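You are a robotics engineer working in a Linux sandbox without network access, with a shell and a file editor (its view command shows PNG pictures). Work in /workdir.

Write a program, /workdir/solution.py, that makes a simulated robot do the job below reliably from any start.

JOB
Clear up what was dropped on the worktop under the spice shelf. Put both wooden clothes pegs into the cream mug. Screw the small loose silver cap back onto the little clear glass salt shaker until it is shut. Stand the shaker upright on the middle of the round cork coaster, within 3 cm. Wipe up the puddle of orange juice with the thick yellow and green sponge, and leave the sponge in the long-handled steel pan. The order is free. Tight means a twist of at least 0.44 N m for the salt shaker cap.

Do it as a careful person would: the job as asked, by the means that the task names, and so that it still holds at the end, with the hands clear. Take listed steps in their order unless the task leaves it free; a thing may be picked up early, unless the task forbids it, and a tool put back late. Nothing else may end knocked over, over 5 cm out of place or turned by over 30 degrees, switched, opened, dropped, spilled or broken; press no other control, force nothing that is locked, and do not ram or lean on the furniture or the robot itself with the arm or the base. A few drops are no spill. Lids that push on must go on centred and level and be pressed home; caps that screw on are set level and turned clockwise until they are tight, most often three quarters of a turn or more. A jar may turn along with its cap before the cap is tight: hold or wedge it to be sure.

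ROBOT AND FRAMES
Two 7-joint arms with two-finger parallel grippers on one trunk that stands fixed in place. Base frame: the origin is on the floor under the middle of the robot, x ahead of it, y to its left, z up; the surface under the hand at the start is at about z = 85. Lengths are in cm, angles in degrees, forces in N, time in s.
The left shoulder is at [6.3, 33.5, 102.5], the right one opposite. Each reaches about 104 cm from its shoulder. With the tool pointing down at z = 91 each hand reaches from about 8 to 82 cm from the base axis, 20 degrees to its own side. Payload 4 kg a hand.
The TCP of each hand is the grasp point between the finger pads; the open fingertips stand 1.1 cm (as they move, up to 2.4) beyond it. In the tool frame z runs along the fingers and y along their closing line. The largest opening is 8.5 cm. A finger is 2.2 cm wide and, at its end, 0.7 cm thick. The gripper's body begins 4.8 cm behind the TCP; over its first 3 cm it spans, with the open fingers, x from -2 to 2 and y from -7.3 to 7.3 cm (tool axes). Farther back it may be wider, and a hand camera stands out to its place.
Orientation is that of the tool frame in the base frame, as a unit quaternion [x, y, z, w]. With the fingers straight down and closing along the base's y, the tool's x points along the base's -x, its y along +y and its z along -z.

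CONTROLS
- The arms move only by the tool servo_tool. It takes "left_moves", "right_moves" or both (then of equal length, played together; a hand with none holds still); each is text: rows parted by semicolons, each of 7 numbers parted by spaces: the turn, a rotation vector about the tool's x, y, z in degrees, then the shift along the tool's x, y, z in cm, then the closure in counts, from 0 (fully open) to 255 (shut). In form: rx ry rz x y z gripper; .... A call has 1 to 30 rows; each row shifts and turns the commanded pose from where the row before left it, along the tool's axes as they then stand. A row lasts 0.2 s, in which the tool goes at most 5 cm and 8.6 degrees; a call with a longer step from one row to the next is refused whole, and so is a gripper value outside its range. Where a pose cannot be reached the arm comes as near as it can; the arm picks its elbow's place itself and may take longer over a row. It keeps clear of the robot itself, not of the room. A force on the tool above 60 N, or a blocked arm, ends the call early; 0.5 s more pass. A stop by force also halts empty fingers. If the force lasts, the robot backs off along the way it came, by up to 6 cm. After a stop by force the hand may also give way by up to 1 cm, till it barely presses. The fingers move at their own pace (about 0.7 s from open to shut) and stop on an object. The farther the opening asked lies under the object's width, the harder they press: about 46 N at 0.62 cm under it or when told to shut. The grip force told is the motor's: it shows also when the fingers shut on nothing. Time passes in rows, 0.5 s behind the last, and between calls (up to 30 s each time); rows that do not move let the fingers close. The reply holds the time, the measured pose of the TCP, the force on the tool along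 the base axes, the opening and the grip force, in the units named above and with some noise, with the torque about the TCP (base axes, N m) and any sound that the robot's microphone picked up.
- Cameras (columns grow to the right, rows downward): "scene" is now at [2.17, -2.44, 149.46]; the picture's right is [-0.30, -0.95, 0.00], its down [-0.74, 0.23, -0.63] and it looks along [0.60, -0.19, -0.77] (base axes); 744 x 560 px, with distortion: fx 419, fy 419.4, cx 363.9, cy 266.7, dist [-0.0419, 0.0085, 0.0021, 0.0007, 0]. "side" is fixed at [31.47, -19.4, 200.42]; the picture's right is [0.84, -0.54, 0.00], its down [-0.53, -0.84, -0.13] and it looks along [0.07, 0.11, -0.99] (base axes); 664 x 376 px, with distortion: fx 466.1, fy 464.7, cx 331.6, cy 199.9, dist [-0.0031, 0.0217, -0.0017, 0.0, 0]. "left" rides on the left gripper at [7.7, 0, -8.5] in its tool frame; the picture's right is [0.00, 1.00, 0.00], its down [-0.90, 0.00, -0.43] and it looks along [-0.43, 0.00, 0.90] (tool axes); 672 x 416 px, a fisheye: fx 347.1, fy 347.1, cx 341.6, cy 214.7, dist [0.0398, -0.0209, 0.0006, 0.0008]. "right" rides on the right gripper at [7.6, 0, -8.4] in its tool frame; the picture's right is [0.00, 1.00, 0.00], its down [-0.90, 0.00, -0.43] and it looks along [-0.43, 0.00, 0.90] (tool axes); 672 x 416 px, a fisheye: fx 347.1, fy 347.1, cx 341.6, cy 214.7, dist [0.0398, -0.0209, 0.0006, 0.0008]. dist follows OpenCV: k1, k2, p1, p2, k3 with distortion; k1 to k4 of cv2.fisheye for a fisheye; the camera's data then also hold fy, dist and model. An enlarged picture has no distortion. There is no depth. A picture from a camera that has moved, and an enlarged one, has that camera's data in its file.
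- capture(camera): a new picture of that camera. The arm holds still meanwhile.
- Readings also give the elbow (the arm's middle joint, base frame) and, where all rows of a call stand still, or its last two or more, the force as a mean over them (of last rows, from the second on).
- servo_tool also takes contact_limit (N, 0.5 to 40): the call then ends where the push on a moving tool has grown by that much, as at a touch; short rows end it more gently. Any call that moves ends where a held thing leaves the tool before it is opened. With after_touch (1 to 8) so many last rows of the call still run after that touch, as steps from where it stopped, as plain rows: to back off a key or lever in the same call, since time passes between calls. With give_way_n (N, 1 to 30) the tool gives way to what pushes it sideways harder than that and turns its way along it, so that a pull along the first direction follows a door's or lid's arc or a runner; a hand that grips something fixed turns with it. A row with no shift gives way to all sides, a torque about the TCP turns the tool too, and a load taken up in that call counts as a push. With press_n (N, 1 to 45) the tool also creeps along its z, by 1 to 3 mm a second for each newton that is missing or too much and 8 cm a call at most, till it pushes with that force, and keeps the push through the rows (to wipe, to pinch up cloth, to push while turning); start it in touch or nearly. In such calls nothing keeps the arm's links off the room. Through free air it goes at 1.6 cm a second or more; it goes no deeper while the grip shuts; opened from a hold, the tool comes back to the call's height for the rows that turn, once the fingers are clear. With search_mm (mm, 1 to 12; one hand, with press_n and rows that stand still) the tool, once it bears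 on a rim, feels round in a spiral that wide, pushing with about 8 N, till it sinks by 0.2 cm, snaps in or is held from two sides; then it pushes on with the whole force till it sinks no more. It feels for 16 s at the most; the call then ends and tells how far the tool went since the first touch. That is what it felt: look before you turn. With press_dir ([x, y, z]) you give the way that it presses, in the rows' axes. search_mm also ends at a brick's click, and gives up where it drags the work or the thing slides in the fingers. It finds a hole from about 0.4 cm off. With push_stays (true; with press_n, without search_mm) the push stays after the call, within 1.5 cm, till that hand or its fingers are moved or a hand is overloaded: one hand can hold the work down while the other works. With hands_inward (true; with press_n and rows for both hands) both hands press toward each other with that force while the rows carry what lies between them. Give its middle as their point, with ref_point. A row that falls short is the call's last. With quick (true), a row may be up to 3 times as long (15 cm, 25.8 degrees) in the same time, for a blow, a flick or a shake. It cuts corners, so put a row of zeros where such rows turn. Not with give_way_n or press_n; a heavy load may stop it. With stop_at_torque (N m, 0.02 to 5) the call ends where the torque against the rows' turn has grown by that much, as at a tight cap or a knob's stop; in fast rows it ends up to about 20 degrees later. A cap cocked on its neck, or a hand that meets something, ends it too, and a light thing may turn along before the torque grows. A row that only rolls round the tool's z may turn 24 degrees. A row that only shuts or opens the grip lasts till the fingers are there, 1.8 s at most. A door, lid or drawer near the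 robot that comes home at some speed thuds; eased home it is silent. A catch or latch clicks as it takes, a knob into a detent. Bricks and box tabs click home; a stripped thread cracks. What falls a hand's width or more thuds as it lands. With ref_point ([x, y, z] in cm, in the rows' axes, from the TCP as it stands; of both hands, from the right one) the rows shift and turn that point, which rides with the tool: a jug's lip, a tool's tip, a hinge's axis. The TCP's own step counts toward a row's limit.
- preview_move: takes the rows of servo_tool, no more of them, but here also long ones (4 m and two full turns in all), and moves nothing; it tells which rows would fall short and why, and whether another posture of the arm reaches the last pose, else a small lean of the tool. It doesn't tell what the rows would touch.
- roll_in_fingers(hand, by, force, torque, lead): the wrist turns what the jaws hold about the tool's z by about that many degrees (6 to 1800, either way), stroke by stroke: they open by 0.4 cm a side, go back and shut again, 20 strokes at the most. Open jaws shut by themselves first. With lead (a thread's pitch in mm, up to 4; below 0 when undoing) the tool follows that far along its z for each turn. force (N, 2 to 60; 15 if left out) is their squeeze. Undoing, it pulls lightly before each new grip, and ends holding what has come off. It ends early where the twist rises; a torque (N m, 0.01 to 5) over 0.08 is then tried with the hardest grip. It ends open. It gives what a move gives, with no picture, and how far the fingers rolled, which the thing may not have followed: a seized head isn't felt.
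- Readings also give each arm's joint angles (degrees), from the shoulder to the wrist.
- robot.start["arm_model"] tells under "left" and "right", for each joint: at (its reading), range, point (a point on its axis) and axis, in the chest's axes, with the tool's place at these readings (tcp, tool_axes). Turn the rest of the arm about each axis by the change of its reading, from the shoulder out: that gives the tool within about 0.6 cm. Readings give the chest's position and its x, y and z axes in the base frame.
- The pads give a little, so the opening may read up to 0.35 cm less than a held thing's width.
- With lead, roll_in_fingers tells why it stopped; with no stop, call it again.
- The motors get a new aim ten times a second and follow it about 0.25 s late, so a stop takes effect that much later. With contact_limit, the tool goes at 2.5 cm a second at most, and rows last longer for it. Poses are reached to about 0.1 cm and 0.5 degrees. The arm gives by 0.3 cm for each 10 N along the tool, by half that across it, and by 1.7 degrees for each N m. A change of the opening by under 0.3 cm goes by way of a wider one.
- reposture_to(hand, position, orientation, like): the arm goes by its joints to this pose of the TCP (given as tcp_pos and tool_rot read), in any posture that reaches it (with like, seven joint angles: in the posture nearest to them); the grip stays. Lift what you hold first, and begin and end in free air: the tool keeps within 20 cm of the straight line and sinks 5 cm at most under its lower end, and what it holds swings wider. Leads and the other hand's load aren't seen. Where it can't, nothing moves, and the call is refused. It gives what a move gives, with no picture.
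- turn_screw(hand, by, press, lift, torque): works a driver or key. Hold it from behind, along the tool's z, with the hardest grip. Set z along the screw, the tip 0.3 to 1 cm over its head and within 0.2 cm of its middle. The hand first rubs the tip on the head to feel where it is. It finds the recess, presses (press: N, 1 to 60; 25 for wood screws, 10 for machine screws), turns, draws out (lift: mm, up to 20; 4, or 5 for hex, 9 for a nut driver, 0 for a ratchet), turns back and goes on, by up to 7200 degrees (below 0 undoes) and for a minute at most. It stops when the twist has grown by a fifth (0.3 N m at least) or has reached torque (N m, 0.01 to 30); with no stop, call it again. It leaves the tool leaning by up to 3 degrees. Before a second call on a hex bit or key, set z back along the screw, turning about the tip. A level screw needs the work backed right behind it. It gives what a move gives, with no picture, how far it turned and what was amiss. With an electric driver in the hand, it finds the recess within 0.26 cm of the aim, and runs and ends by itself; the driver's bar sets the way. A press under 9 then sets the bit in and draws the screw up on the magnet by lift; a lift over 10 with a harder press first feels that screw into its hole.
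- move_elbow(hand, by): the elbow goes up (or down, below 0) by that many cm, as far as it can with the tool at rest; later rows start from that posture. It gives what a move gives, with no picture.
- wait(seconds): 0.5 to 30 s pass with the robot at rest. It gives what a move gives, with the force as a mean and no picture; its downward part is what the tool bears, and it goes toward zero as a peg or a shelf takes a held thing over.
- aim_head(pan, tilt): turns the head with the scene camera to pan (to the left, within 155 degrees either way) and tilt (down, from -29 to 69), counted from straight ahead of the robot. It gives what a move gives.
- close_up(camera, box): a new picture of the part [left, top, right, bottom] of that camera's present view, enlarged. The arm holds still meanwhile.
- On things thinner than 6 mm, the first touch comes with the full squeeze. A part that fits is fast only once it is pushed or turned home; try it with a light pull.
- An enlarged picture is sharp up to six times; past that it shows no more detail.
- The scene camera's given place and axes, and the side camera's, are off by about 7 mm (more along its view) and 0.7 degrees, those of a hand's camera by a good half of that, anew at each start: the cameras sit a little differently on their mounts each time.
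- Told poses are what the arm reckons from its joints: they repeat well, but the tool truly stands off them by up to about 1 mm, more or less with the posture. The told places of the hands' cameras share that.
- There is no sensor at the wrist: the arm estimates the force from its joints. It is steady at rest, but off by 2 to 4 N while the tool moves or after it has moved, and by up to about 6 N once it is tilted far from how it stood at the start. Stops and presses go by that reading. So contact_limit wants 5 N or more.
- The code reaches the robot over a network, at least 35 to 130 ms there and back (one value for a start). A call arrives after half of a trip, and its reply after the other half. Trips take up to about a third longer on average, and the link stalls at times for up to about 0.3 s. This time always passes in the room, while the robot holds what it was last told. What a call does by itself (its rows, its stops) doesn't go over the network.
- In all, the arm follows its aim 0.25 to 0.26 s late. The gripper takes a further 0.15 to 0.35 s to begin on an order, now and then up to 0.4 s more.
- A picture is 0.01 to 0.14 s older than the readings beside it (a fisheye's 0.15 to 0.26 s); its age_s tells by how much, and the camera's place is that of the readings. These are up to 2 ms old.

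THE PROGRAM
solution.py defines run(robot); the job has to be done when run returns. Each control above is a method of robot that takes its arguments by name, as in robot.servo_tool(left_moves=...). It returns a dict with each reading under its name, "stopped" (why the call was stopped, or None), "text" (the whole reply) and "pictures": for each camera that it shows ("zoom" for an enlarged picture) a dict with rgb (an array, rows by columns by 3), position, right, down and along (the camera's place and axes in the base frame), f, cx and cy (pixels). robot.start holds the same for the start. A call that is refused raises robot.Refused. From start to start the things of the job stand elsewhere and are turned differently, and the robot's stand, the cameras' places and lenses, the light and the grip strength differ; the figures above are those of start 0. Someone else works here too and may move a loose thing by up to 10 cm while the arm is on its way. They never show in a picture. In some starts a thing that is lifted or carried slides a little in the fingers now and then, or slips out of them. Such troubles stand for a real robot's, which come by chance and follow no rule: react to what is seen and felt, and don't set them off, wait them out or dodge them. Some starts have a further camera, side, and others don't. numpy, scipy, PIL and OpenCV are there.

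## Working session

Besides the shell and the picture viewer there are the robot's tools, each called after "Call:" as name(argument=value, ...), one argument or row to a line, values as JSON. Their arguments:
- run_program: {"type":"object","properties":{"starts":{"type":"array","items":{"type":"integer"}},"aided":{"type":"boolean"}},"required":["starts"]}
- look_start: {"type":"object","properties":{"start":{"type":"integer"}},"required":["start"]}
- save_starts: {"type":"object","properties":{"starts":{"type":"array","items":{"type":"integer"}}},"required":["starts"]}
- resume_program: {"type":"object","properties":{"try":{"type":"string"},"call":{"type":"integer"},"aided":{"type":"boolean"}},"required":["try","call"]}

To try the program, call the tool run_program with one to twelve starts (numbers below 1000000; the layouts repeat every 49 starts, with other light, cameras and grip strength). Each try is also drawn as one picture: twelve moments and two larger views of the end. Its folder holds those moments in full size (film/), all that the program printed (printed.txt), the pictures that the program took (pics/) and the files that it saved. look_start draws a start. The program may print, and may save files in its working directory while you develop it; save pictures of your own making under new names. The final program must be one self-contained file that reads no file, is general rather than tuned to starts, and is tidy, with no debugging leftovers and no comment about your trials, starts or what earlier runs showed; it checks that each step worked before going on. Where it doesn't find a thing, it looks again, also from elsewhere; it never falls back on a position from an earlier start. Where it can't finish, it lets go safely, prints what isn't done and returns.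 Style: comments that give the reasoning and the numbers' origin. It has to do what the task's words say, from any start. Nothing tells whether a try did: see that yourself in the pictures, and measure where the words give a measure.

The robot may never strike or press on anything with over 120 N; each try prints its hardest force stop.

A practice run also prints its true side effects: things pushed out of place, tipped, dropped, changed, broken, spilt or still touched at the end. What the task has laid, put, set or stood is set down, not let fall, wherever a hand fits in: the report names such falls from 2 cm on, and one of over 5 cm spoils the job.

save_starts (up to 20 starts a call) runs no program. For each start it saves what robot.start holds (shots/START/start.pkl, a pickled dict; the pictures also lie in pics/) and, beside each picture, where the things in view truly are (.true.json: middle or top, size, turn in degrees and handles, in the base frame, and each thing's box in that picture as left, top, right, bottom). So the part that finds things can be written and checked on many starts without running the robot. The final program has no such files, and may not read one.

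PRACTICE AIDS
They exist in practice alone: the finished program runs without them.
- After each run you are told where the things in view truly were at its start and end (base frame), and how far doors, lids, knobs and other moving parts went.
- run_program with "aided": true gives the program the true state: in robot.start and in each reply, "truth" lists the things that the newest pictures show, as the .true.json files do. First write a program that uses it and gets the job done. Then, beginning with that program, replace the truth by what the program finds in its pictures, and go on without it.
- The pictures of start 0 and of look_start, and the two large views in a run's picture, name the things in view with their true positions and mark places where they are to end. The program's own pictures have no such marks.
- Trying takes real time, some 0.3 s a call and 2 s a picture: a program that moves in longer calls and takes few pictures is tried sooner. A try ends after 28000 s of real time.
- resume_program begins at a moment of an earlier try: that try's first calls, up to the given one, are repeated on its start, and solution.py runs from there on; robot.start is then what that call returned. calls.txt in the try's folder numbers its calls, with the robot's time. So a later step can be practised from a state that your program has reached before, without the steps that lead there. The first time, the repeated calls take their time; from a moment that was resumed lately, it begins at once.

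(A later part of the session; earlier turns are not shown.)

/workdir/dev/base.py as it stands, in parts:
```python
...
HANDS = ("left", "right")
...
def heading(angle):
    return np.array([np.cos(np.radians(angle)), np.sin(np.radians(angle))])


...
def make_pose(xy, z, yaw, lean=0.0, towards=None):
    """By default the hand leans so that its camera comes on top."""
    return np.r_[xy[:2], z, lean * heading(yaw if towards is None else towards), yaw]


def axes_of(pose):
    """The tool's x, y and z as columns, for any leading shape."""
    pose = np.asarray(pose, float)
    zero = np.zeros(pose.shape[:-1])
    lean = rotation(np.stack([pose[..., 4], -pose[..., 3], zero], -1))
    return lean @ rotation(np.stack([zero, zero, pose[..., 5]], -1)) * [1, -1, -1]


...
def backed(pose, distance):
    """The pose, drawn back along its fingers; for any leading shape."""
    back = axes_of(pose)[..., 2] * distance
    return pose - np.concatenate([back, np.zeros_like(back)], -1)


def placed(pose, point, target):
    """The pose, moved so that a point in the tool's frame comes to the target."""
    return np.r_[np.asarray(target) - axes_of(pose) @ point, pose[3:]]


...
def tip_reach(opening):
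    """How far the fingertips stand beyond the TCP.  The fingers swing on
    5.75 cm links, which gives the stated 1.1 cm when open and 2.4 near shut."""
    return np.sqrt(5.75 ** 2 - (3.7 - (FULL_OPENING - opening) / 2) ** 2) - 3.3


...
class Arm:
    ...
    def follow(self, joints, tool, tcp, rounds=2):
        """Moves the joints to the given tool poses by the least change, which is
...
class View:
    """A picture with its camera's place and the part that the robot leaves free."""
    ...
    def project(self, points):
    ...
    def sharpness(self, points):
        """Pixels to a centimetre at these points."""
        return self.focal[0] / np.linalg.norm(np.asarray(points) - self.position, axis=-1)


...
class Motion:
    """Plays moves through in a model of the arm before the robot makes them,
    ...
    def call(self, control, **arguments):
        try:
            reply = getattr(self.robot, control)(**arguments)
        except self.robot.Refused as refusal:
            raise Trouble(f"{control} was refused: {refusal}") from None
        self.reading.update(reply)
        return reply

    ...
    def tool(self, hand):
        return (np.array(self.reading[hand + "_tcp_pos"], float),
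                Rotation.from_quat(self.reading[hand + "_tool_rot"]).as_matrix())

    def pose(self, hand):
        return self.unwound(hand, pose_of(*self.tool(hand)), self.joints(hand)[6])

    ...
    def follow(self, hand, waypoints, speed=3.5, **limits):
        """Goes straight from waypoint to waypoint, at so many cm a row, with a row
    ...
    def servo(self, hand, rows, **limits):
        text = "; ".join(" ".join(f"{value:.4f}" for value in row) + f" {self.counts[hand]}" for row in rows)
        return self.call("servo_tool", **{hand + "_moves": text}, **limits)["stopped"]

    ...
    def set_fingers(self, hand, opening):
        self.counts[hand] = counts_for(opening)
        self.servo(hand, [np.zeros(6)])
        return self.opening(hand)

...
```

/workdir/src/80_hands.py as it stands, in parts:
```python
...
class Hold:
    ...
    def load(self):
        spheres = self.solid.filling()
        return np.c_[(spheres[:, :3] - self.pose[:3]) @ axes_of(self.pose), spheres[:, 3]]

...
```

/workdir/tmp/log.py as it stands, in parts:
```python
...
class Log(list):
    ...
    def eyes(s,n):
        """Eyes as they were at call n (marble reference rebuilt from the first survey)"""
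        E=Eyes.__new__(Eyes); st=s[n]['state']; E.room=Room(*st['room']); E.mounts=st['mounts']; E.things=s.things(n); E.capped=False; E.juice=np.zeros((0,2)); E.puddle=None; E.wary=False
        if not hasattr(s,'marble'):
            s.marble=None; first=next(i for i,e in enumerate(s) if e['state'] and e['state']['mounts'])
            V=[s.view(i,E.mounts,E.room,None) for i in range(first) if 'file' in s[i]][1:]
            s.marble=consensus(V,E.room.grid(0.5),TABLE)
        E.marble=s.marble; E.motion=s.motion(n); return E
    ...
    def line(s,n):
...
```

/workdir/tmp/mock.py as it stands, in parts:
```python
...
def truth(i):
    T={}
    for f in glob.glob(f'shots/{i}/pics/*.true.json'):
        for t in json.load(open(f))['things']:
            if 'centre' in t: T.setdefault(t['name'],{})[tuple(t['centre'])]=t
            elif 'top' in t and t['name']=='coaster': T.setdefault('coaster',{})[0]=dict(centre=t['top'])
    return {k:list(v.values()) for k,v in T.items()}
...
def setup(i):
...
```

View /workdir/start0/pics/000_scene.png

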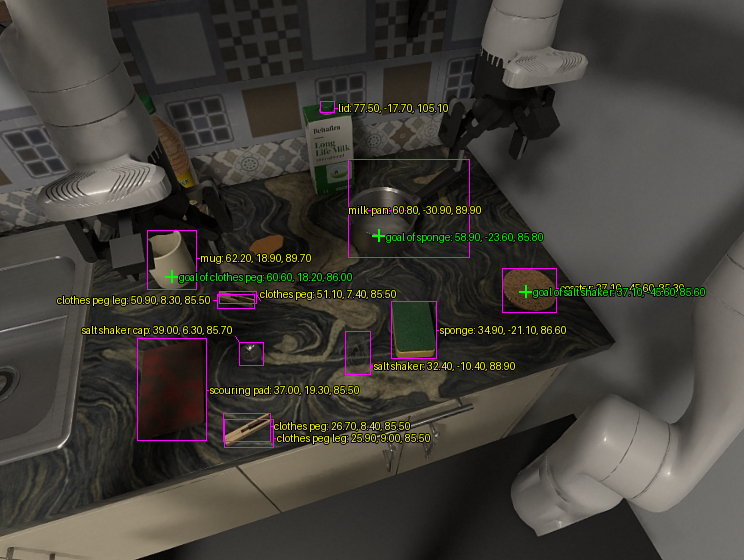

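```bash
cd /workdir/tmp; export OMP_NUM_THREADS=1; ls ../shots; cat > u1.py <<'E'
from mock import *
for i in range(30):
    T=truth(i); s=pickle.load(open(f'shots/{i}/start.pkl','rb'))
    job,r=setup(i); R=job.eyes.room
    g=lambda k:(' '.join('%5.0f%4.0f'%tuple(t['centre'][:2]) for t in T.get(k,[])) or '    -   -')
    print('%2d'%i,R.back,R.side,'sh',g('salt shaker'),'cap',g('salt shaker cap'),'co',g('coaster'),'mug',g('mug'),'pan',g('milk pan'),'sp',g('sponge'),'pad',g('scouring pad'),'pegs',g('clothes peg'))
E
python3 u1.py; python3 - <<'E'
import sys; sys.path.insert(0,'/workdir/tmp')
from log import *
L=Log('014_start0')
for n in (140,145,150,153,160): print(L.line(n), L[n]['R']['left_joint angles'], L[n]['R']['right_joint angles'])
E
```

```text
0
1
10
11
12
13
14
15
16
17
18
19
2
20
21
22
23
24
25
26
27
28
29
3
4
5
6
7
8
9
 0 85 -54.6 sh    32 -10 cap    39   6 co    37 -46    37 -46 mug    62  19 pan    61 -31 sp    35 -21 pad    37  19 pegs    27   8    51   7
 1 90 -54.6 sh    44  10 cap    37  10 co    44 -44    44 -44 mug    69  23 pan    75 -35 sp    58 -23 pad    35  23 pegs    55  -5    30 -12
 2 85 -54.6 sh    32  -4 cap    39   7 co    35 -45 mug    68  29 pan    62 -36 sp    28 -30 pad    37  20 pegs    54  18    58  -9
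 3 85 -54.6 sh    25   3 cap    31  10 co    36 -30    36 -30 mug    57  22 pan    69 -29 sp    35 -10 pad    29  23 pegs    36   2    49 -23
 4 90 -54.6 sh    46  10 cap    38  10 co    33 -29    33 -29 mug    52  22 pan    75 -43 sp    52 -20 pad    36  23 pegs    58   8    54   4
 5 85 -54.6 sh    26   1 cap    35  10 co    39 -23    39 -23 mug    62  14 pan    65 -38 sp    32 -10 pad    33  23 pegs    54  -5    56 -16
 6 90 -54.6 sh    35  -5 cap    41  10 co    39 -43    39 -43 mug    67  17 pan    65 -28 sp    48 -16 pad    39  23 pegs    52  13    45 -22
 7 85 -54.6 sh    41   7 cap    35  10 co    33 -22    33 -22 mug    58  24 pan    63 -37 sp    31 -10 pad    33  23 pegs    41   2    30   3
 8 85 -54.6 sh    45   8 cap    33  10 co    28 -36 mug    56  14 pan    66 -35 sp    30 -12 pad    31  23 pegs    60  25    36   5
 9 85 -59.7 sh    41  -6 cap    39   2 co    31 -44    31 -44 mug    56  24 pan    63 -34 sp    38 -22 pad    37  15 pegs    32  -0    34  -9
10 85 -59.7 sh    27 -26 cap    39   1 co    47 -51 mug    56  12 pan    73 -43 sp    34 -11 pad    37  14 pegs    69  12    70 -23
11 85 -54.6 sh    39  -9 cap    39  13 co    35 -44    35 -44 mug    68  28 pan    63 -25 sp    48   2 pad    37  26 pegs    61  10    31 -13
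12 85 -59.7 sh    26 -18 cap     -   - co    51 -18    51 -18 mug    47   2 pan    62 -44 sp    40 -37 pad     -   - pegs    59  14    26 -28
13 85 -54.6 sh    32   5 cap    39   6 co    41 -48 mug    64  28 pan    63 -32 sp    42  -6 pad    37  19 pegs    64 -10    35 -19
14 85 -59.7 sh    29  -0 cap    34   5 co    38 -47    38 -47 mug    58  19 pan    57 -30 sp    32 -17 pad    32  18 pegs    46  -4    38  -4
15 85 -49.5 sh    47   1 cap    32  15 co    32 -29    32 -29 mug    58  29 pan    56 -23 sp    35  -5 pad    30  28 pegs    46  13    38 -18
16 90 -59.7 sh    60 -22 cap    44   2 co    39 -19    39 -19 mug    66  14 pan    71 -44 sp    52 -17 pad    42  15 pegs    51   3    73 -17
17 85 -54.6 sh    35  -6 cap    32  10 co    32 -45 mug    60  28 pan    61 -37 sp    45  -6 pad    30  23 pegs    40  13    52   6
18 85 -59.7 sh    31  -4 cap    39   1 co    29 -54 mug    62  17 pan    65 -46 sp    29 -32 pad    37  14 pegs    49  -4    32 -13
19 90 -59.7 sh    42  -5 cap    40   5 co    36 -33    36 -33 mug    70  24 pan    70 -38 sp    43 -18 pad    38  18 pegs    58  17    32 -10
20 85 -49.5 sh    51  10 cap    34  15 co    31 -41 mug    49  28 pan    62 -30 sp    33 -10 pad    32  28 pegs    61  13    40   1
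21 85 -59.7 sh    26   5 cap    34   5 co    38 -44    38 -44 mug    50  15 pan    58 -33 sp    32 -20 pad    32  18 pegs    64   7    53   1
22 85 -59.7 sh    32 -30 cap    32   5 co    36 -46    36 -46 mug    44  -4 pan    68 -35 sp    34 -16 pad    30  18 pegs    56 -14    62 -23
23 85 -59.7 sh    28   8 cap    34   5 co    34 -49 mug    61  17 pan    60 -31 sp    36 -15 pad    32  18 pegs    39  -3    39 -32
24 90 -54.6 sh    36   3 cap    40  10 co    39 -31    39 -31 mug    59  20 pan    67 -39 sp    55 -15 pad    38  23 pegs    33  -7    57  -5
25 100 -59.7 sh    62 -14 cap    46   5 co    48 -38    48 -38 mug    80  23 pan    75 -44 sp    44  -4 pad    44  18 pegs    60   0    50 -29
26 85 -54.6 sh    58  -9 cap    39   8 co    41 -27    41 -27 mug    54  18 pan    73 -43 sp    35 -12 pad    37  21 pegs    48   6    58 -19
27 85 -54.6 sh    37   7 cap    39  12 co    39 -25    39 -25 mug    65  22 pan    65 -30 sp    32 -10 pad    37  26 pegs    71   9    54   2
28 85 -54.6 sh    26   6 cap    39   7 co    37 -41    37 -41 mug    63  21 pan    59 -21 sp    30 -26 pad    37  20 pegs    42 -11    37   2
29 85 -54.6 sh    51   3 cap    32  10 co    36 -39    36 -39 mug    47  29 pan    65 -44 sp    33 -11 pad    30  23 pegs    53  -6    49 -11
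140 290s sv carry<approach<close_shaker r [ 32.2 -10.5  98.8   0.    0.2 -90.2] o3.60 F[-2. -2.  1.] [-8.6, 9.0, 8.1, 83.0, -1.1, 87.7, 6.6] [38.9, 8.9, -1.5, 108.1, 0.1, 62.9, -130.6]
145 293s sv set_fingers<close_shaker<_run_code l [ 43.   43.  112.    0.3  -0.3  10. ] o7.00 F[-0.  0. -0.] [-8.9, 9.2, 8.2, 82.9, -1.6, 87.9, 7.0] [38.9, 8.9, -1.5, 108.0, 0.1, 62.9, -130.6]
150 301s sv carry<approach<close_shaker l [  35.8   -4.4   91.2  -37.7  -65.  -119.9] o7.00 F[ 0. -4. -0.] [-6.1, 58.8, -32.1, 102.4, -52.8, 61.6, 144.8] [38.9, 8.9, -1.5, 108.0, 0.1, 62.9, -130.6]
153 307s sv carry<close_shaker<_run_code r [ 32.5 -10.3  98.9   0.    0.2 -90.2] o3.60 F[ 0. -3. -0.] [-0.5, 62.5, -34.1, 104.3, -58.4, 53.6, 149.9] [39.0, 9.4, -1.5, 107.5, 0.2, 63.0, -130.6]
160 338s sv travel<park<survey l [ 43.   43.  112.   -0.1  -0.1  10. ] o5.73 F[-0. -0. -0.] [-6.4, 9.3, 11.2, 82.7, -1.9, 88.2, 7.5] [38.2, 10.1, -1.2, 108.6, 0.2, 61.4, -129.2]
```

```bash
cd /workdir; cat > dev/e1.py <<'E'


def run(robot):
    np.set_printoptions(precision=2, suppress=True, linewidth=200)
    M = Motion(robot); H = "right"; rng = np.random.default_rng(1)
    M.counts = {h: 255 for h in HANDS}
    M.call("capture", camera="left")
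    def T(n): return next(t for t in M.reading["truth"] if t["name"] == n)
    def dz(): return np.round(np.subtract(T("salt shaker cap")["centre"], T("salt shaker")["centre"]), 1), T("salt shaker")["tilt"], T("salt shaker cap")["tilt"]
    home = M.pose("left")
    def centre(xy, z, yaws, wide):
        rows, vals = [], []
        for yaw in yaws:
            M.set_fingers(H, wide)
            M.follow(H, make_pose(xy, z, yaw), 1.0)
            w = M.set_fingers(H, 0)
            p, ax = M.tool(H); rows.append(ax[:2, 1]); vals.append(ax[:2, 1] @ (p + ax[:, 2] * 1.0)[:2])
            print("  grip", M.pose(H), w, M.reading[H + "_contact_force"])
        return np.linalg.solve(np.array(rows[-2:]), vals[-2:])
    for k in range(6):
        capxy = np.array([38.0, -6.0 - 12])  if False else np.array([40.0, -10.0])
        M.follow(H, [make_pose(M.pose(H)[:2], 97.5, -90), make_pose(capxy, 97.5, -90)], 2.0)
        M.follow(H, make_pose(capxy, 87.6, -90), 1.0); M.set_fingers(H, 5.2)
        M.set_fingers("left", 7); M.follow("left", backed(home, 7), 2.0)
        sx = np.array(T("salt shaker")["centre"][:2]) + rng.uniform(-0.3, 0.3, 2)
        M.follow(H, [make_pose(capxy, 97.5, -90), make_pose(sx, 97.5, -90)], 2.0)
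        s = centre(sx, 91.5, (0, -90), 5.4)
        M.set_fingers(H, 5.4)
        cx = np.array(T("salt shaker cap")["centre"][:2]) + rng.uniform(-0.3, 0.3, 2)
        M.follow(H, [make_pose(sx, 97.5, -90), make_pose(cx, 97.5, -90)], 2.0)
        c = centre(cx, 87.55, (0, -90), 5.2)
        p, ax = M.tool(H); point = (np.r_[c, 85.0] - p) @ ax
        print(k, "shaker", s, T("salt shaker")["centre"], "cap", c, T("salt shaker cap")["centre"], "point", point)
        M.follow(H, [make_pose(cx, 97.0, -90), make_pose(s, 97.0, -90)], 2.0)
        for z in (93.6, 93.1, 93.1, 93.1):
            M.follow(H, placed(make_pose(s, 0, -90), point, np.r_[s, z]), 0.5)
            p, ax = M.tool(H); print("  err", p + ax @ point - np.r_[s, z])
        M.follow(H, placed(make_pose(s, 0, -90), point, np.r_[s, 92.2]), 0.2, contact_limit=8)
        p, ax = M.tool(H); print("  down", p + ax @ point - np.r_[s, 92.8], M.reading[H + "_contact_force"], dz())
        M.servo(H, np.zeros((8, 6)), press_n=12)
        p, ax = M.tool(H); print("  PRESS", p + ax @ point - np.r_[s, 92.8], M.reading[H + "_contact_force"], dz())
        home = np.r_[home[:2] + (s - (32.4, -10.4) if k == 0 else s - last), home[2:]]; last = s
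        M.follow("left", home, 2.0); M.set_fingers("left", 0)
E
cat src/00* src/10* src/20* src/30* src/40* src/50* > dev/base.py; cat dev/base.py dev/e1.py > solution.py
```

```text
(no output)
```

Call:
resume_program(
  try="014_start0",
  call=153,
  aided=true,
)

```text
start 0: the program ran to its end; ended at 643 s after 175 calls; force stops 6, the hardest at 75 N; side effects: salt shaker is still touched; salt shaker cap is still touched; picture: runs/020_start0/film.png
truly, at the start (base frame, cm): clothes peg middle [26.7, 8.4, 85.5], turned 103.0 degrees; mug middle [62.2, 18.9, 89.7], turned 23.0 degrees; clothes peg middle [51.1, 7.4, 85.5], turned 57.0 degrees; salt shaker middle [32.4, -10.4, 88.9], turned 42.0 degrees; coaster top [37.1, -45.6, 85.6], turned -62.0 degrees; sponge middle [34.9, -21.1, 86.6]; milk pan middle [60.8, -30.9, 89.9], turned -73.0 degrees; salt shaker cap middle [39.0, 6.3, 85.7], turned -90.0 degrees; scouring pad middle [37.0, 19.3, 85.5], turned -2.0 degrees; clothes peg leg middle [25.9, 9.0, 85.5], turned to -0.0 degrees (shut 0.0, open 11.0); clothes peg leg middle [50.9, 8.3, 85.5], turned to -0.0 degrees (shut 0.0, open 11.0); coaster middle [37.1, -45.6, 85.3], turned -62.0 degrees; spice jar middle [69.7, -25.0, 137.2], turned -50.0 degrees; spice jar middle [68.7, -16.0, 137.2], turned -90.0 degrees; tea tin middle [71.7, -39.0, 139.6], turned -82.0 degrees; lid middle [77.5, -17.7, 105.1], turned -90.0 degrees
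truly, at the end (base frame, cm): clothes peg middle [60.6, 18.8, 88.1], turned -174.0 degrees; mug middle [62.2, 18.9, 89.7], turned 23.0 degrees; clothes peg middle [61.7, 17.0, 89.2], turned 124.0 degrees; salt shaker middle [32.8, -10.2, 88.9], turned 49.0 degrees; coaster top [37.1, -45.6, 85.6], turned -62.0 degrees; sponge middle [58.7, -23.8, 87.1]; milk pan middle [60.8, -30.9, 89.9], turned -73.0 degrees; salt shaker cap middle [32.9, -10.0, 94.3], turned -180.0 degrees; sink unit cupboard drawer middle [47.4, -19.2, 72.8], slid to 0.0 (shut 0.0, open 47.5); scouring pad middle [37.0, 19.3, 85.5], turned -2.0 degrees; coaster middle [37.1, -45.6, 85.3], turned -62.0 degrees; clothes peg leg middle [61.1, 16.8, 88.6], turned to -0.0 degrees (shut 0.0, open 11.0); clothes peg leg middle [60.1, 18.1, 87.7], turned to -0.0 degrees (shut 0.0, open 11.0)
truly, parts that move: clothes peg leg turns from 0 (shut) to 11 (open) degrees: -0 at the start, -0 to -0 on the way, -0 at the end; clothes peg leg turns from 0 (shut) to 11 (open) degrees: -0 at the start, -0 to -0 on the way, -0 at the end; sink unit cupboard drawer slides from 0 (shut) to 475 (open) mm: 0 at the start, 0 to 0 on the way, 0 at the end; clothes peg leg turns from 0 (shut) to 11 (open) degrees: -0 at the start, -0 to -0 on the way, -0 at the end; clothes peg leg turns from 0 (shut) to 11 (open) degrees: -0 at the start, -0 to -0 on the way, -0 at the end
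, 0.6]
  grip [ 49.14 -16.23  87.51   0.11  -0.23   0.11] 3.6 [-1.2, -1.6, 0.1]
  grip [ 49.08 -16.22  87.52  -0.32   0.16 -89.84] 3.6 [-0.8, -0.9, 0.4]
2 shaker [ 32.69 -10.51] [32.7, -10.5, 88.9] cap [ 49.07 -16.23] [49.1, -16.2, 85.7] point [ 0.02 -0.01  2.52]
  err [ 0.   -0.02 -0.03]
  err [0.06 0.01 0.04]
  err [-0.06  0.02  0.02]
  err [ 0.02 -0.02 -0.01]
  down [0.06 0.05 0.03] [-1.3, -2.8, 1.4] (array([0. , 0.1, 4.6]), 0, 179)
  PRESS [0.11 0.11 0.01] [-3.1, -4.3, 12.0] (array([0.1, 0.1, 4.6]), 0, 179)
  grip [ 32.62 -10.26  91.49  -0.11   0.23   0.11] 3.51 [-1.8, -2.5, 1.3]
  grip [ 32.63 -10.25  91.44   0.08  -0.08 -90.08] 3.56 [-0.9, -3.6, 1.3]
  grip [ 40.02 -12.4   87.49  -0.23   0.23  -0.11] 3.64 [-1.5, -3.9, -0.5]
  grip [ 40.17 -12.19  87.62   0.    -0.16 -90.  ] 3.64 [-1.5, -0.6, 2.0]
3 shaker [ 32.63 -10.26] [32.6, -10.2, 88.9] cap [ 40.17 -12.4 ] [40.2, -12.3, 85.7] point [0.2  0.   2.62]
  err [-0.03 -0.05 -0.02]
  err [0.   0.05 0.03]
  err [-0.03  0.05  0.03]
  err [ 0.07 -0.05 -0.06]
  down [ 0.05 -0.02 -0.34] [-0.5, -0.9, 4.0] (array([0. , 0. , 4.2]), 0, 1)
  PRESS [-0.    0.03 -0.72] [-1.9, -3.3, 12.6] (array([0. , 0. , 3.9]), 0, 0)
  grip [ 32.54 -10.25  91.55  -0.11   0.11  -0.  ] 3.51 [0.6, -1.2, 1.6]
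  grip [ 32.55 -10.22  91.58   0.08   0.08 -90.  ] 3.51 [-1.6, -2.1, 0.7]
  grip [ 41.74 -13.    87.58   0.    -0.11   0.  ] 3.6 [-1.9, -2.8, 0.4]
  grip [ 41.73 -12.94  87.58  -0.16   0.16 -90.  ] 3.6 [-0.2, -3.0, 0.1]
4 shaker [ 32.55 -10.25] [32.6, -10.2, 88.9] cap [ 41.73 -13.  ] [41.7, -12.9, 85.7] point [ 0.07 -0.    2.58]
  err [0.02 0.02 0.03]
  err [ 0.04  0.02 -0.01]
  err [-0.06  0.04  0.02]
  err [ 0.01 -0.07 -0.01]
  down [ 0.07  0.03 -0.06] [-0.8, -2.3, -0.8] (array([0. , 0. , 4.6]), 0, 180)
  PRESS [ 0.1   0.05 -0.07] [-2.0, -3.3, 10.6] (array([0.1, 0.1, 4.6]), 0, 180)
  grip [ 32.7  -10.37  91.56   0.    -0.23   0.  ] 3.51 [-2.3, -3.1, -0.5]
  grip [ 32.72 -10.39  91.59   0.24   0.08 -89.92] 3.51 [-1.0, -3.4, -0.1]
  grip [42.1  -8.42 88.55  0.34  1.49  0.11] 1.32 [-0.4, -1.1, 19.0]
  grip [ 41.25  -8.36  87.27  -0.08  -1.7  -89.84] 3.56 [-7.3, -9.7, 24.4]
5 shaker [ 32.72 -10.37] [32.7, -10.4, 88.9] cap [41.25 -8.4 ] [41.3, -8.1, 86.8] point [-0.03 -0.    2.27]
  err [-0.04  0.03  0.04]
  err [0.09 0.01 0.03]
  err [-0.03  0.03  0.03]
  err [-0.03  0.02 -0.09]
  down [ 0.04  0.03 -0.21] [-1.1, -2.1, 2.6] (array([0.1, 0.2, 5.5]), 1, 88)
  PRESS [ 0.13  0.09 -0.31] [-1.3, -4.6, 13.3] (array([0.1, 0.2, 5.3]), 2, 87)
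```

```bash
cd /workdir; cat runs/020_start0/printed.txt | head -40; grep -n "stop" runs/020_start0/calls.txt | head
```

```text
  grip [ 32.51 -10.14  91.49   0.11  -0.11   0.  ] 3.51 [0.0, -1.9, 1.4]
  grip [ 32.51 -10.05  91.54   0.24   0.08 -90.  ] 3.51 [-1.5, -2.5, -0.2]
  grip [ 42.64 -12.36  87.56   0.11  -0.23  -0.  ] 3.56 [-0.9, -3.0, 1.0]
  grip [ 42.61 -12.43  87.54  -0.16   0.49 -90.16] 3.56 [-1.4, -1.4, 0.6]
0 shaker [ 32.51 -10.14] [32.5, -10.2, 88.9] cap [ 42.61 -12.36] [42.6, -12.3, 85.7] point [-0.04 -0.    2.54]
  err [0.02 0.   0.02]
  err [-0.01  0.04 -0.01]
  err [ 0.03 -0.01 -0.  ]
  err [ 0.04 -0.01 -0.01]
  down [-0.02 -0.03  0.01] [-0.3, -2.6, 0.5] (array([0. , 0.1, 4.6]), 0, 179)
  PRESS [ 0.01  0.04 -0.02] [-3.8, -3.2, 12.0] (array([0.1, 0.1, 4.5]), 0, 180)
  grip [ 32.49 -10.29  91.46  -0.23  -0.12   0.34] 3.56 [-1.1, -2.0, 1.0]
  grip [ 32.51 -10.27  91.5    0.32  -0.   -90.4 ] 3.51 [-0.3, -2.7, 0.0]
  grip [41.69 -9.21 88.4   0.11  1.38  0.34] 1.32 [0.2, -0.9, 15.1]
  grip [ 41.13  -9.34  87.3    0.08  -1.7  -90.32] 3.6 [-1.0, -2.3, 18.7]
1 shaker [ 32.52 -10.29] [32.5, -10.3, 88.9] cap [41.13 -9.19] [41.2, -9.1, 86.8] point [-0.22  0.    2.29]
  err [-0.05 -0.06  0.06]
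  err [ 0.05 -0.03 -0.07]
  err [-0.01  0.09  0.06]
  err [-0.05 -0.   -0.05]
  down [ 0.1   0.02 -0.37] [-1.6, -3.6, 5.0] (array([0. , 0.1, 5.4]), 0, 88)
  PRESS [ 0.12  0.03 -0.4 ] [-3.2, -3.3, 12.6] (array([0.1, 0. , 5.3]), 0, 88)
  grip [ 32.66 -10.5   91.5    0.11  -0.34   0.  ] 3.51 [0.5, -1.9, 2.0]
  grip [ 32.69 -10.5   91.49  -0.16   0.49 -90.16] 3.51 [-1.3, -1.7, 0.6]
  grip [ 49.14 -16.23  87.51   0.11  -0.23   0.11] 3.6 [-1.2, -1.6, 0.1]
  grip [ 49.08 -16.22  87.52  -0.32   0.16 -89.84] 3.6 [-0.8, -0.9, 0.4]
2 shaker [ 32.69 -10.51] [32.7, -10.5, 88.9] cap [ 49.07 -16.23] [49.1, -16.2, 85.7] point [ 0.02 -0.01  2.52]
  err [ 0.   -0.02 -0.03]
  err [0.06 0.01 0.04]
  err [-0.06  0.02  0.02]
  err [ 0.02 -0.02 -0.01]
  down [0.06 0.05 0.03] [-1.3, -2.8, 1.4] (array([0. , 0.1, 4.6]), 0, 179)
  PRESS [0.11 0.11 0.01] [-3.1, -4.3, 12.0] (array([0.1, 0.1, 4.6]), 0, 179)
  grip [ 32.62 -10.26  91.49  -0.11   0.23   0.11] 3.51 [-1.8, -2.5, 1.3]
  grip [ 32.63 -10.25  91.44   0.08  -0.08 -90.08] 3.56 [-0.9, -3.6, 1.3]
  grip [ 40.02 -12.4   87.49  -0.23   0.23  -0.11] 3.64 [-1.5, -3.9, -0.5]
  grip [ 40.17 -12.19  87.62   0.    -0.16 -90.  ] 3.64 [-1.5, -0.6, 2.0]
3 shaker [ 32.63 -10.26] [32.6, -10.2, 88.9] cap [ 40.17 -12.4 ] [40.2, -12.3, 85.7] point [0.2  0.   2.62]
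  err [-0.03 -0.05 -0.02]
  err [0.   0.05 0.03]
```

```bash
cd /workdir; cat > dev/e2.py <<'E'


def run(robot):
    np.set_printoptions(precision=2, suppress=True, linewidth=200)
    M = Motion(robot); H = "right"
    M.counts = {h: 255 for h in HANDS}
    M.call("capture", camera="left")
    def T(n): return next(t for t in M.reading["truth"] if t["name"] == n)
    out = []
    def tell(w):
        s, c = T("salt shaker"), T("salt shaker cap")
        out.append("%s F%.0f d%s t%d/%d" % (w, M.reading[H + "_contact_force"][2], np.round(np.subtract(c["centre"], s["centre"]) * 10).astype(int), s["tilt"], c["tilt"]))
    def trial(e, u, th, d0=0.6, s=0.35, z0=0.15):
        M.set_fingers("left", 6.0)
        off = np.array(T("salt shaker cap")["centre"]) - M.pose(H)[:3]
        xy = np.array(T("salt shaker")["centre"][:2]) - off[:2] + e; u = np.array(u, float); R = 1.55
        low = np.r_[axes_of(make_pose(xy, 0, -90)).T[:2, :2] @ u * R, 0.65 - off[2]]
        dip = R * np.sin(np.radians(th)) - z0
        def at(d, z, t): return placed(np.r_[0, 0, 0, -t * u, -90.0], low, np.r_[xy + (d + R) * u, 92.8 - dip + z])
        M.follow(H, [at(d0, 1.0, th), at(d0, 0.0, th)], 0.3); tell("dn")
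        M.follow(H, at(-s, 0, th), 0.15); tell("slid")
        M.follow(H, np.linspace(at(-s, 0, th), at(-s, 0, 0), 5)[1:], 0.3); tell("level")
        M.follow(H, at(0, 0, 0), 0.15); tell("back")
        M.servo(H, np.zeros((8, 6)), press_n=12); tell("press")
        M.set_fingers("left", 0)
        M.follow(H, np.r_[M.pose(H)[:2], 97.2, 0, 0, -90], 0.3); tell("up")
        M.set_fingers("left", 5.2); M.set_fingers("left", 0)
        print(th, np.round(e, 2), " | ".join(out)); out.clear()
    for th in (15, 20):
        for a in range(0, 360, 45):
            trial(0.27 * heading(a), (1, 0), th)
E
cat dev/base.py dev/e2.py > solution.py
```

```text
(no output)
```

Call:
resume_program(
  try="014_start0",
  call=153,
  aided=true,
)

```text
start 0: the program ran to its end; ended at 639 s after 161 calls; force stops 0; side effects: salt shaker cap is still touched; picture: runs/021_start0/film.png
truly, at the start (base frame, cm): clothes peg middle [26.7, 8.4, 85.5], turned 103.0 degrees; mug middle [62.2, 18.9, 89.7], turned 23.0 degrees; clothes peg middle [51.1, 7.4, 85.5], turned 57.0 degrees; salt shaker middle [32.4, -10.4, 88.9], turned 42.0 degrees; coaster top [37.1, -45.6, 85.6], turned -62.0 degrees; sponge middle [34.9, -21.1, 86.6]; milk pan middle [60.8, -30.9, 89.9], turned -73.0 degrees; salt shaker cap middle [39.0, 6.3, 85.7], turned -90.0 degrees; scouring pad middle [37.0, 19.3, 85.5], turned -2.0 degrees; clothes peg leg middle [25.9, 9.0, 85.5], turned to -0.0 degrees (shut 0.0, open 11.0); clothes peg leg middle [50.9, 8.3, 85.5], turned to -0.0 degrees (shut 0.0, open 11.0); coaster middle [37.1, -45.6, 85.3], turned -62.0 degrees; spice jar middle [69.7, -25.0, 137.2], turned -50.0 degrees; spice jar middle [68.7, -16.0, 137.2], turned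 -90.0 degrees; tea tin middle [71.7, -39.0, 139.6], turned -82.0 degrees; lid middle [77.5, -17.7, 105.1], turned -90.0 degrees
truly, at the end (base frame, cm): clothes peg middle [60.6, 18.8, 88.1], turned -174.0 degrees; mug middle [62.2, 18.9, 89.7], turned 23.0 degrees; clothes peg middle [61.7, 17.0, 89.2], turned 124.0 degrees; salt shaker middle [31.4, -11.3, 91.0], turned 37.0 degrees; coaster top [37.1, -45.6, 85.6], turned -62.0 degrees; sponge middle [58.7, -23.8, 87.1]; milk pan middle [60.8, -30.9, 89.9], turned -73.0 degrees; salt shaker cap middle [31.5, -11.9, 94.8], turned -124.0 degrees; sink unit cupboard drawer middle [47.4, -19.2, 72.8], slid to 0.0 (shut 0.0, open 47.5); scouring pad middle [37.0, 19.3, 85.5], turned -2.0 degrees; coaster middle [37.1, -45.6, 85.3], turned -62.0 degrees; clothes peg leg middle [61.1, 16.8, 88.6], turned to -0.0 degrees (shut 0.0, open 11.0); clothes peg leg middle [60.1, 18.1, 87.7], turned to -0.0 degrees (shut 0.0, open 11.0); long life milk carton middle [77.5, -17.7, 95.1], turned -90.0 degrees
truly, parts that move: clothes peg leg turns from 0 (shut) to 11 (open) degrees: -0 at the start, -0 to -0 on the way, -0 at the end; clothes peg leg turns from 0 (shut) to 11 (open) degrees: -0 at the start, -0 to -0 on the way, -0 at the end; sink unit cupboard drawer slides from 0 (shut) to 475 (open) mm: 0 at the start, 0 to 0 on the way, 0 at the end; clothes peg leg turns from 0 (shut) to 11 (open) degrees: -0 at the start, -0 to -0 on the way, -0 at the end; clothes peg leg turns from 0 (shut) to 11 (open) degrees: -0 at the start, -0 to -0 on the way, -0 at the end
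 47] t0/15 | slid F1 d[ 2  1 47] t1/15 | level F6 d[ 1  0 45] t0/0 | back F13 d[ 2  0 45] t0/1 | press F12 d[ 2  0 45] t0/1 | up F-0 d[-1  1 59] t0/0
15 [-0.19  0.19] dn F1 d[ 7  3 47] t0/15 | slid F1 d[ 3  0 47] t0/15 | level F5 d[ 2  0 46] t0/0 | back F11 d[ 3  1 45] t0/0 | press F12 d[ 3  1 45] t0/0 | up F0 d[-1  2 59] t0/0
15 [-0.27  0.  ] dn F1 d[ 5  0 46] t0/15 | slid F-1 d[ 0 -1 46] t5/15 | level F6 d[-1  0 45] t4/0 | back F10 d[ 0  0 46] t1/0 | press F13 d[ 0  0 46] t1/0 | up F-1 d[-2  1 59] t1/1
15 [-0.19 -0.19] dn F1 d[ 6 -2 47] t0/15 | slid F1 d[ 0 -1 45] t5/15 | level F8 d[-1 -1 45] t3/0 | back F12 d[ 0  0 46] t1/0 | press F12 d[ 0 -1 46] t1/0 | up F-2 d[-3 -1 60] t1/1
15 [-0.   -0.27] dn F0 d[ 8 -4 46] t0/15 | slid F2 d[ 7 -3 47] t0/15 | level F7 d[ 5 -2 45] t0/0 | back F12 d[ 7 -1 46] t1/0 | press F11 d[ 7 -1 45] t0/0 | up F-1 d[ 3  1 61] t0/0
15 [ 0.19 -0.19] dn F3 d[10 -2 47] t0/15 | slid F0 d[ 2  0 47] t1/15 | level F7 d[ 1  0 45] t0/0 | back F13 d[ 2  0 45] t0/0 | press F13 d[ 3  0 45] t0/0 | up F-1 d[ 2  0 59] t0/0
20 [0.27 0.  ] dn F1 d[12  0 47] t0/20 | slid F-1 d[ 4  1 46] t0/20 | level F10 d[ 2  0 46] t0/0 | back F18 d[ 2  0 45] t0/1 | press F12 d[ 2  0 45] t0/0 | up F0 d[ 2  0 60] t0/1
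20 [0.19 0.19] dn F1 d[11  2 46] t0/20 | slid F2 d[ 3  1 46] t1/20 | level F10 d[ 1  0 45] t0/0 | back F19 d[ 1  0 45] t0/1 | press F12 d[ 2  0 45] t0/1 | up F-1 d[ 0  0 61] t0/1
20 [0.   0.27] dn F2 d[10  3 47] t0/20 | slid F2 d[ 4  0 46] t1/20 | level F2 d[ 0  0 42] t0/1 | back F5 d[ 1  0 42] t0/1 | press F10 d[ 1  0 39] t0/0 | up F1 d[-1  1 61] t0/0
20 [-0.19  0.19] dn F1 d[ 7  2 47] t0/20 | slid F1 d[ 1  0 46] t4/20 | level F4 d[-1  1 42] t3/0 | back F5 d[ 0  0 42] t1/0 | press F11 d[ 0  0 39] t0/0 | up F-22 d[ 0  1 39] t1/1
20 [-0.27  0.  ] dn F1 d[14  2 37] t20/20 | slid F1 d[13  2 37] t20/20 | level F-0 d[ 0  2 39] t3/3 | back F0 d[ 0  2 39] t3/3 | press F11 d[ 1  2 38] t2/2 | up F-22 d[ 0  2 38] t3/3
20 [-0.19 -0.19] dn F16 d[13  2 37] t20/20 | slid F3 d[14  2 37] t21/21 | level F-1 d[ 1  2 38] t3/3 | back F-0 d[ 0  3 39] t3/3 | press F12 d[ 0  2 39] t3/3 | up F-22 d[ 0  3 39] t4/4
20 [-0.   -0.27] dn F9 d[13  2 36] t20/20 | slid F7 d[13  2 36] t20/20 | level F4 d[ 0  2 39] t3/3 | back F-0 d[ 0  2 38] t3/3 | press F11 d[ 0  2 38] t3/3 | up F-25 d[ 1  1 39] t2/2
20 [ 0.19 -0.19] dn F19 d[12 -6 36] t21/21 | slid F24 d[13 -6 36] t21/21 | level F20 d[ 1 -6 39] t8/8 | back F21 d[ 1 -5 39] t8/8 | press F13 d[ 1 -5 38] t8/8 | up F-7 d[ 1 -5 38] t8/8
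```

```bash
cd /workdir; cat runs/021_start0/printed.txt
```

```text
15 [0.27 0.  ] dn F-1 d[11  0 47] t0/15 | slid F-1 d[ 2  0 47] t0/15 | level F2 d[ 0  0 45] t1/0 | back F4 d[ 1  0 44] t1/0 | press F11 d[ 0  0 39] t0/0 | up F1 d[ 2 -1 61] t0/0
15 [0.19 0.19] dn F1 d[ 9  3 47] t0/15 | slid F2 d[ 2  1 47] t1/15 | level F-1 d[-1  0 43] t0/0 | back F-0 d[ 0  0 43] t0/0 | press F11 d[ 0  0 39] t0/0 | up F-1 d[ 1  0 60] t0/0
15 [0.   0.27] dn F1 d[ 8  2 47] t0/15 | slid F1 d[ 2  1 47] t1/15 | level F6 d[ 1  0 45] t0/0 | back F13 d[ 2  0 45] t0/1 | press F12 d[ 2  0 45] t0/1 | up F-0 d[-1  1 59] t0/0
15 [-0.19  0.19] dn F1 d[ 7  3 47] t0/15 | slid F1 d[ 3  0 47] t0/15 | level F5 d[ 2  0 46] t0/0 | back F11 d[ 3  1 45] t0/0 | press F12 d[ 3  1 45] t0/0 | up F0 d[-1  2 59] t0/0
15 [-0.27  0.  ] dn F1 d[ 5  0 46] t0/15 | slid F-1 d[ 0 -1 46] t5/15 | level F6 d[-1  0 45] t4/0 | back F10 d[ 0  0 46] t1/0 | press F13 d[ 0  0 46] t1/0 | up F-1 d[-2  1 59] t1/1
15 [-0.19 -0.19] dn F1 d[ 6 -2 47] t0/15 | slid F1 d[ 0 -1 45] t5/15 | level F8 d[-1 -1 45] t3/0 | back F12 d[ 0  0 46] t1/0 | press F12 d[ 0 -1 46] t1/0 | up F-2 d[-3 -1 60] t1/1
15 [-0.   -0.27] dn F0 d[ 8 -4 46] t0/15 | slid F2 d[ 7 -3 47] t0/15 | level F7 d[ 5 -2 45] t0/0 | back F12 d[ 7 -1 46] t1/0 | press F11 d[ 7 -1 45] t0/0 | up F-1 d[ 3  1 61] t0/0
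15 [ 0.19 -0.19] dn F3 d[10 -2 47] t0/15 | slid F0 d[ 2  0 47] t1/15 | level F7 d[ 1  0 45] t0/0 | back F13 d[ 2  0 45] t0/0 | press F13 d[ 3  0 45] t0/0 | up F-1 d[ 2  0 59] t0/0
20 [0.27 0.  ] dn F1 d[12  0 47] t0/20 | slid F-1 d[ 4  1 46] t0/20 | level F10 d[ 2  0 46] t0/0 | back F18 d[ 2  0 45] t0/1 | press F12 d[ 2  0 45] t0/0 | up F0 d[ 2  0 60] t0/1
20 [0.19 0.19] dn F1 d[11  2 46] t0/20 | slid F2 d[ 3  1 46] t1/20 | level F10 d[ 1  0 45] t0/0 | back F19 d[ 1  0 45] t0/1 | press F12 d[ 2  0 45] t0/1 | up F-1 d[ 0  0 61] t0/1
20 [0.   0.27] dn F2 d[10  3 47] t0/20 | slid F2 d[ 4  0 46] t1/20 | level F2 d[ 0  0 42] t0/1 | back F5 d[ 1  0 42] t0/1 | press F10 d[ 1  0 39] t0/0 | up F1 d[-1  1 61] t0/0
20 [-0.19  0.19] dn F1 d[ 7  2 47] t0/20 | slid F1 d[ 1  0 46] t4/20 | level F4 d[-1  1 42] t3/0 | back F5 d[ 0  0 42] t1/0 | press F11 d[ 0  0 39] t0/0 | up F-22 d[ 0  1 39] t1/1
20 [-0.27  0.  ] dn F1 d[14  2 37] t20/20 | slid F1 d[13  2 37] t20/20 | level F-0 d[ 0  2 39] t3/3 | back F0 d[ 0  2 39] t3/3 | press F11 d[ 1  2 38] t2/2 | up F-22 d[ 0  2 38] t3/3
20 [-0.19 -0.19] dn F16 d[13  2 37] t20/20 | slid F3 d[14  2 37] t21/21 | level F-1 d[ 1  2 38] t3/3 | back F-0 d[ 0  3 39] t3/3 | press F12 d[ 0  2 39] t3/3 | up F-22 d[ 0  3 39] t4/4
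20 [-0.   -0.27] dn F9 d[13  2 36] t20/20 | slid F7 d[13  2 36] t20/20 | level F4 d[ 0  2 39] t3/3 | back F-0 d[ 0  2 38] t3/3 | press F11 d[ 0  2 38] t3/3 | up F-25 d[ 1  1 39] t2/2
20 [ 0.19 -0.19] dn F19 d[12 -6 36] t21/21 | slid F24 d[13 -6 36] t21/21 | level F20 d[ 1 -6 39] t8/8 | back F21 d[ 1 -5 39] t8/8 | press F13 d[ 1 -5 38] t8/8 | up F-7 d[ 1 -5 38] t8/8
```

```bash
cd /workdir; cat > dev/e3.py <<'E'


def run(robot):
    np.set_printoptions(precision=2, suppress=True, linewidth=200)
    M = Motion(robot); H = "right"
    M.counts = {h: 255 for h in HANDS}
    M.follow(H, make_pose([32.4, -10.5], 96.2, -30), 1.0)
    p = M.call("capture", camera="left")["pictures"]["left"]
    v = View("left", p, np.zeros((0, 4))); c = v.project([32.4, -10.4, 92.8]); print(c, v.sharpness([32.4, -10.4, 92.8]))
    M.call("close_up", camera="left", box=[int(c[0] - 100), int(c[1] - 62), int(c[0] + 100), int(c[1] + 62)])
    def T(n): return next(t for t in M.reading["truth"] if t["name"] == n)
    print(T("salt shaker"), T("salt shaker cap"))
    home = M.pose("left")
    M.set_fingers("left", 7); M.follow("left", backed(home, 12), 2.0)
    M.follow(H, [make_pose([32.4, -10.5], 98, -90), make_pose([40, -16], 98, -90), make_pose([40, -16], 87.6, -90)], 2.0); M.set_fingers(H, 5.2)
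    M.follow(H, [make_pose([40, -16], 98, -90), make_pose([32.4, -10.4], 98, -90)], 2.0)
    for yaw in (-90, -75):
      for z in np.r_[95.1:94.0:-0.1, 93.8:91:-0.4]:
        M.set_fingers(H, 4.4)
        M.follow(H, make_pose([32.4, -10.4], z, yaw), 1.0)
        w = M.set_fingers(H, 0)
        print(yaw, "%.2f" % M.pose(H)[2], "tip h %.2f" % (M.pose(H)[2] - tip_reach(w) - 85), w, M.reading[H + "_gripper_force"], T("salt shaker")["centre"], T("salt shaker")["tilt"])
        if yaw == -75 and z < 94.3: break
E
cat dev/base.py dev/e3.py > solution.py
```

```text
(no output)
```

Call:
resume_program(
  try="014_start0",
  call=153,
  aided=true,
)

```text
start 0: the program ran to its end; ended at 438 s after 92 calls; force stops 0; side effects: none; picture: runs/022_start0/film.png
truly, at the start (base frame, cm): clothes peg middle [26.7, 8.4, 85.5], turned 103.0 degrees; mug middle [62.2, 18.9, 89.7], turned 23.0 degrees; clothes peg middle [51.1, 7.4, 85.5], turned 57.0 degrees; salt shaker middle [32.4, -10.4, 88.9], turned 42.0 degrees; coaster top [37.1, -45.6, 85.6], turned -62.0 degrees; sponge middle [34.9, -21.1, 86.6]; milk pan middle [60.8, -30.9, 89.9], turned -73.0 degrees; salt shaker cap middle [39.0, 6.3, 85.7], turned -90.0 degrees; scouring pad middle [37.0, 19.3, 85.5], turned -2.0 degrees; clothes peg leg middle [25.9, 9.0, 85.5], turned to -0.0 degrees (shut 0.0, open 11.0); clothes peg leg middle [50.9, 8.3, 85.5], turned to -0.0 degrees (shut 0.0, open 11.0); coaster middle [37.1, -45.6, 85.3], turned -62.0 degrees; spice jar middle [69.7, -25.0, 137.2], turned -50.0 degrees; spice jar middle [68.7, -16.0, 137.2], turned -90.0 degrees; tea tin middle [71.7, -39.0, 139.6], turned -82.0 degrees; lid middle [77.5, -17.7, 105.1], turned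 -90.0 degrees
truly, at the end (base frame, cm): clothes peg middle [60.6, 18.8, 88.1], turned -174.0 degrees; mug middle [62.2, 18.9, 89.7], turned 23.0 degrees; clothes peg middle [61.7, 17.0, 89.2], turned 124.0 degrees; salt shaker middle [39.4, -10.9, 88.9], turned 51.0 degrees; coaster top [37.1, -45.6, 85.6], turned -62.0 degrees; sponge middle [58.7, -23.8, 87.1]; milk pan middle [60.8, -30.9, 89.9], turned -73.0 degrees; salt shaker cap middle [40.0, -15.9, 85.7], turned -121.0 degrees; scouring pad middle [37.0, 19.3, 85.5], turned -2.0 degrees; sink unit cupboard drawer middle [47.4, -19.2, 72.8], slid to 0.0 (shut 0.0, open 47.5); clothes peg leg middle [61.1, 16.8, 88.6], turned to -0.0 degrees (shut 0.0, open 11.0); clothes peg leg middle [60.1, 18.1, 87.7], turned to -0.0 degrees (shut 0.0, open 11.0); coaster middle [37.1, -45.6, 85.3], turned -62.0 degrees; sunflower oil bottle middle [77.5, 15.0, 98.6], turned -90.0 degrees; long life milk carton middle [77.5, -17.7, 95.1], turned -90.0 degrees
truly, parts that move: clothes peg leg turns from 0 (shut) to 11 (open) degrees: -0 at the start, -0 to -0 on the way, -0 at the end; clothes peg leg turns from 0 (shut) to 11 (open) degrees: -0 at the start, -0 to -0 on the way, -0 at the end; sink unit cupboard drawer slides from 0 (shut) to 475 (open) mm: 0 at the start, 0 to 0 on the way, 0 at the end; clothes peg leg turns from 0 (shut) to 11 (open) degrees: -0 at the start, -0 to -0 on the way, -0 at the end; clothes peg leg turns from 0 (shut) to 11 (open) degrees: -0 at the start, -0 to -0 on the way, -0 at the end
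[342.82 189.69] 38.437972536142674
{'name': 'salt shaker', 'centre': [32.4, -10.4, 88.9], 'size': [4.2, 4.2, 7.8], 'yaw': 42.0, 'tilt': 0, 'foot_top_z': [85.0, 92.8]} {'name': 'salt shaker cap', 'centre': [32.3, -10.4, 94.4], 'size': [3.6, 3.6, 1.3], 'yaw': -61.0, 'tilt': 0, 'foot_top_z': [93.7, 95.0]}
-90 95.12 tip h 7.70 0.0 37.0 [32.7, -10.4, 88.9] 0
-90 95.15 tip h 7.73 0.0 35.7 [33.3, -10.4, 88.9] 0
-90 95.13 tip h 7.71 0.0 36.1 [33.7, -10.5, 88.9] 0
-90 95.29 tip h 7.87 0.0 37.5 [33.7, -10.4, 89.2] 15
-90 95.11 tip h 7.69 0.0 36.2 [33.4, -10.6, 88.9] 0
-90 93.65 tip h 6.25 2.6 34.3 [33.2, -10.5, 88.9] 0
-90 95.10 tip h 7.68 0.0 37.1 [34.6, -10.4, 89.0] 2
-90 93.54 tip h 6.12 0.0 36.8 [39.4, -10.9, 88.9] 0
-90 94.23 tip h 6.81 0.0 36.9 [39.4, -10.9, 88.9] 0
-90 94.25 tip h 6.83 0.0 36.4 [39.4, -10.9, 88.9] 0
-90 94.10 tip h 6.68 0.0 36.5 [39.4, -10.9, 88.9] 0
-90 93.78 tip h 6.36 0.0 36.0 [39.4, -10.9, 88.9] 0
-90 93.44 tip h 6.02 0.0 37.0 [39.4, -10.9, 88.9] 0
-90 92.98 tip h 5.56 0.0 36.2 [39.4, -10.9, 88.9] 0
-90 92.59 tip h 5.17 0.0 36.4 [39.4, -10.9, 88.9] 0
-90 92.21 tip h 4.79 0.0 37.1 [39.4, -10.9, 88.9] 0
-90 91.75 tip h 4.33 0.0 32.7 [39.4, -10.9, 88.9] 0
-90 91.43 tip h 4.01 0.0 36.6 [39.4, -10.9, 88.9] 0
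-75 95.16 tip h 7.74 0.0 35.8 [39.4, -10.9, 88.9] 0
-75 94.98 tip h 7.56 0.0 32.7 [39.4, -10.9, 88.9] 0
-75 94.87 tip h 7.45 0.0 36.8 [39.4, -10.9, 88.9] 0
-75 94.86 tip h 7.44 0.0 33.2 [39.4, -10.9, 88.9] 0
-75 94.64 tip h 7.22 0.0 36.6 [39.4, -10.9, 88.9] 0
-75 94.66 tip h 7.24 0.0 37.1 [39.4, -10.9, 88.9] 0
-75 94.48 tip h 7.06 0.0 33.9 [39.4, -10.9, 88.9] 0
-75 94.34 tip h 6.92 0.0 32.6 [39.4, -10.9, 88.9] 0
-75 94.34 tip h 6.92 0.0 37.0 [39.4, -10.9, 88.9] 0
-75 94.20 tip h 6.78 0.0 31.6 [39.4, -10.9, 88.9] 0
```

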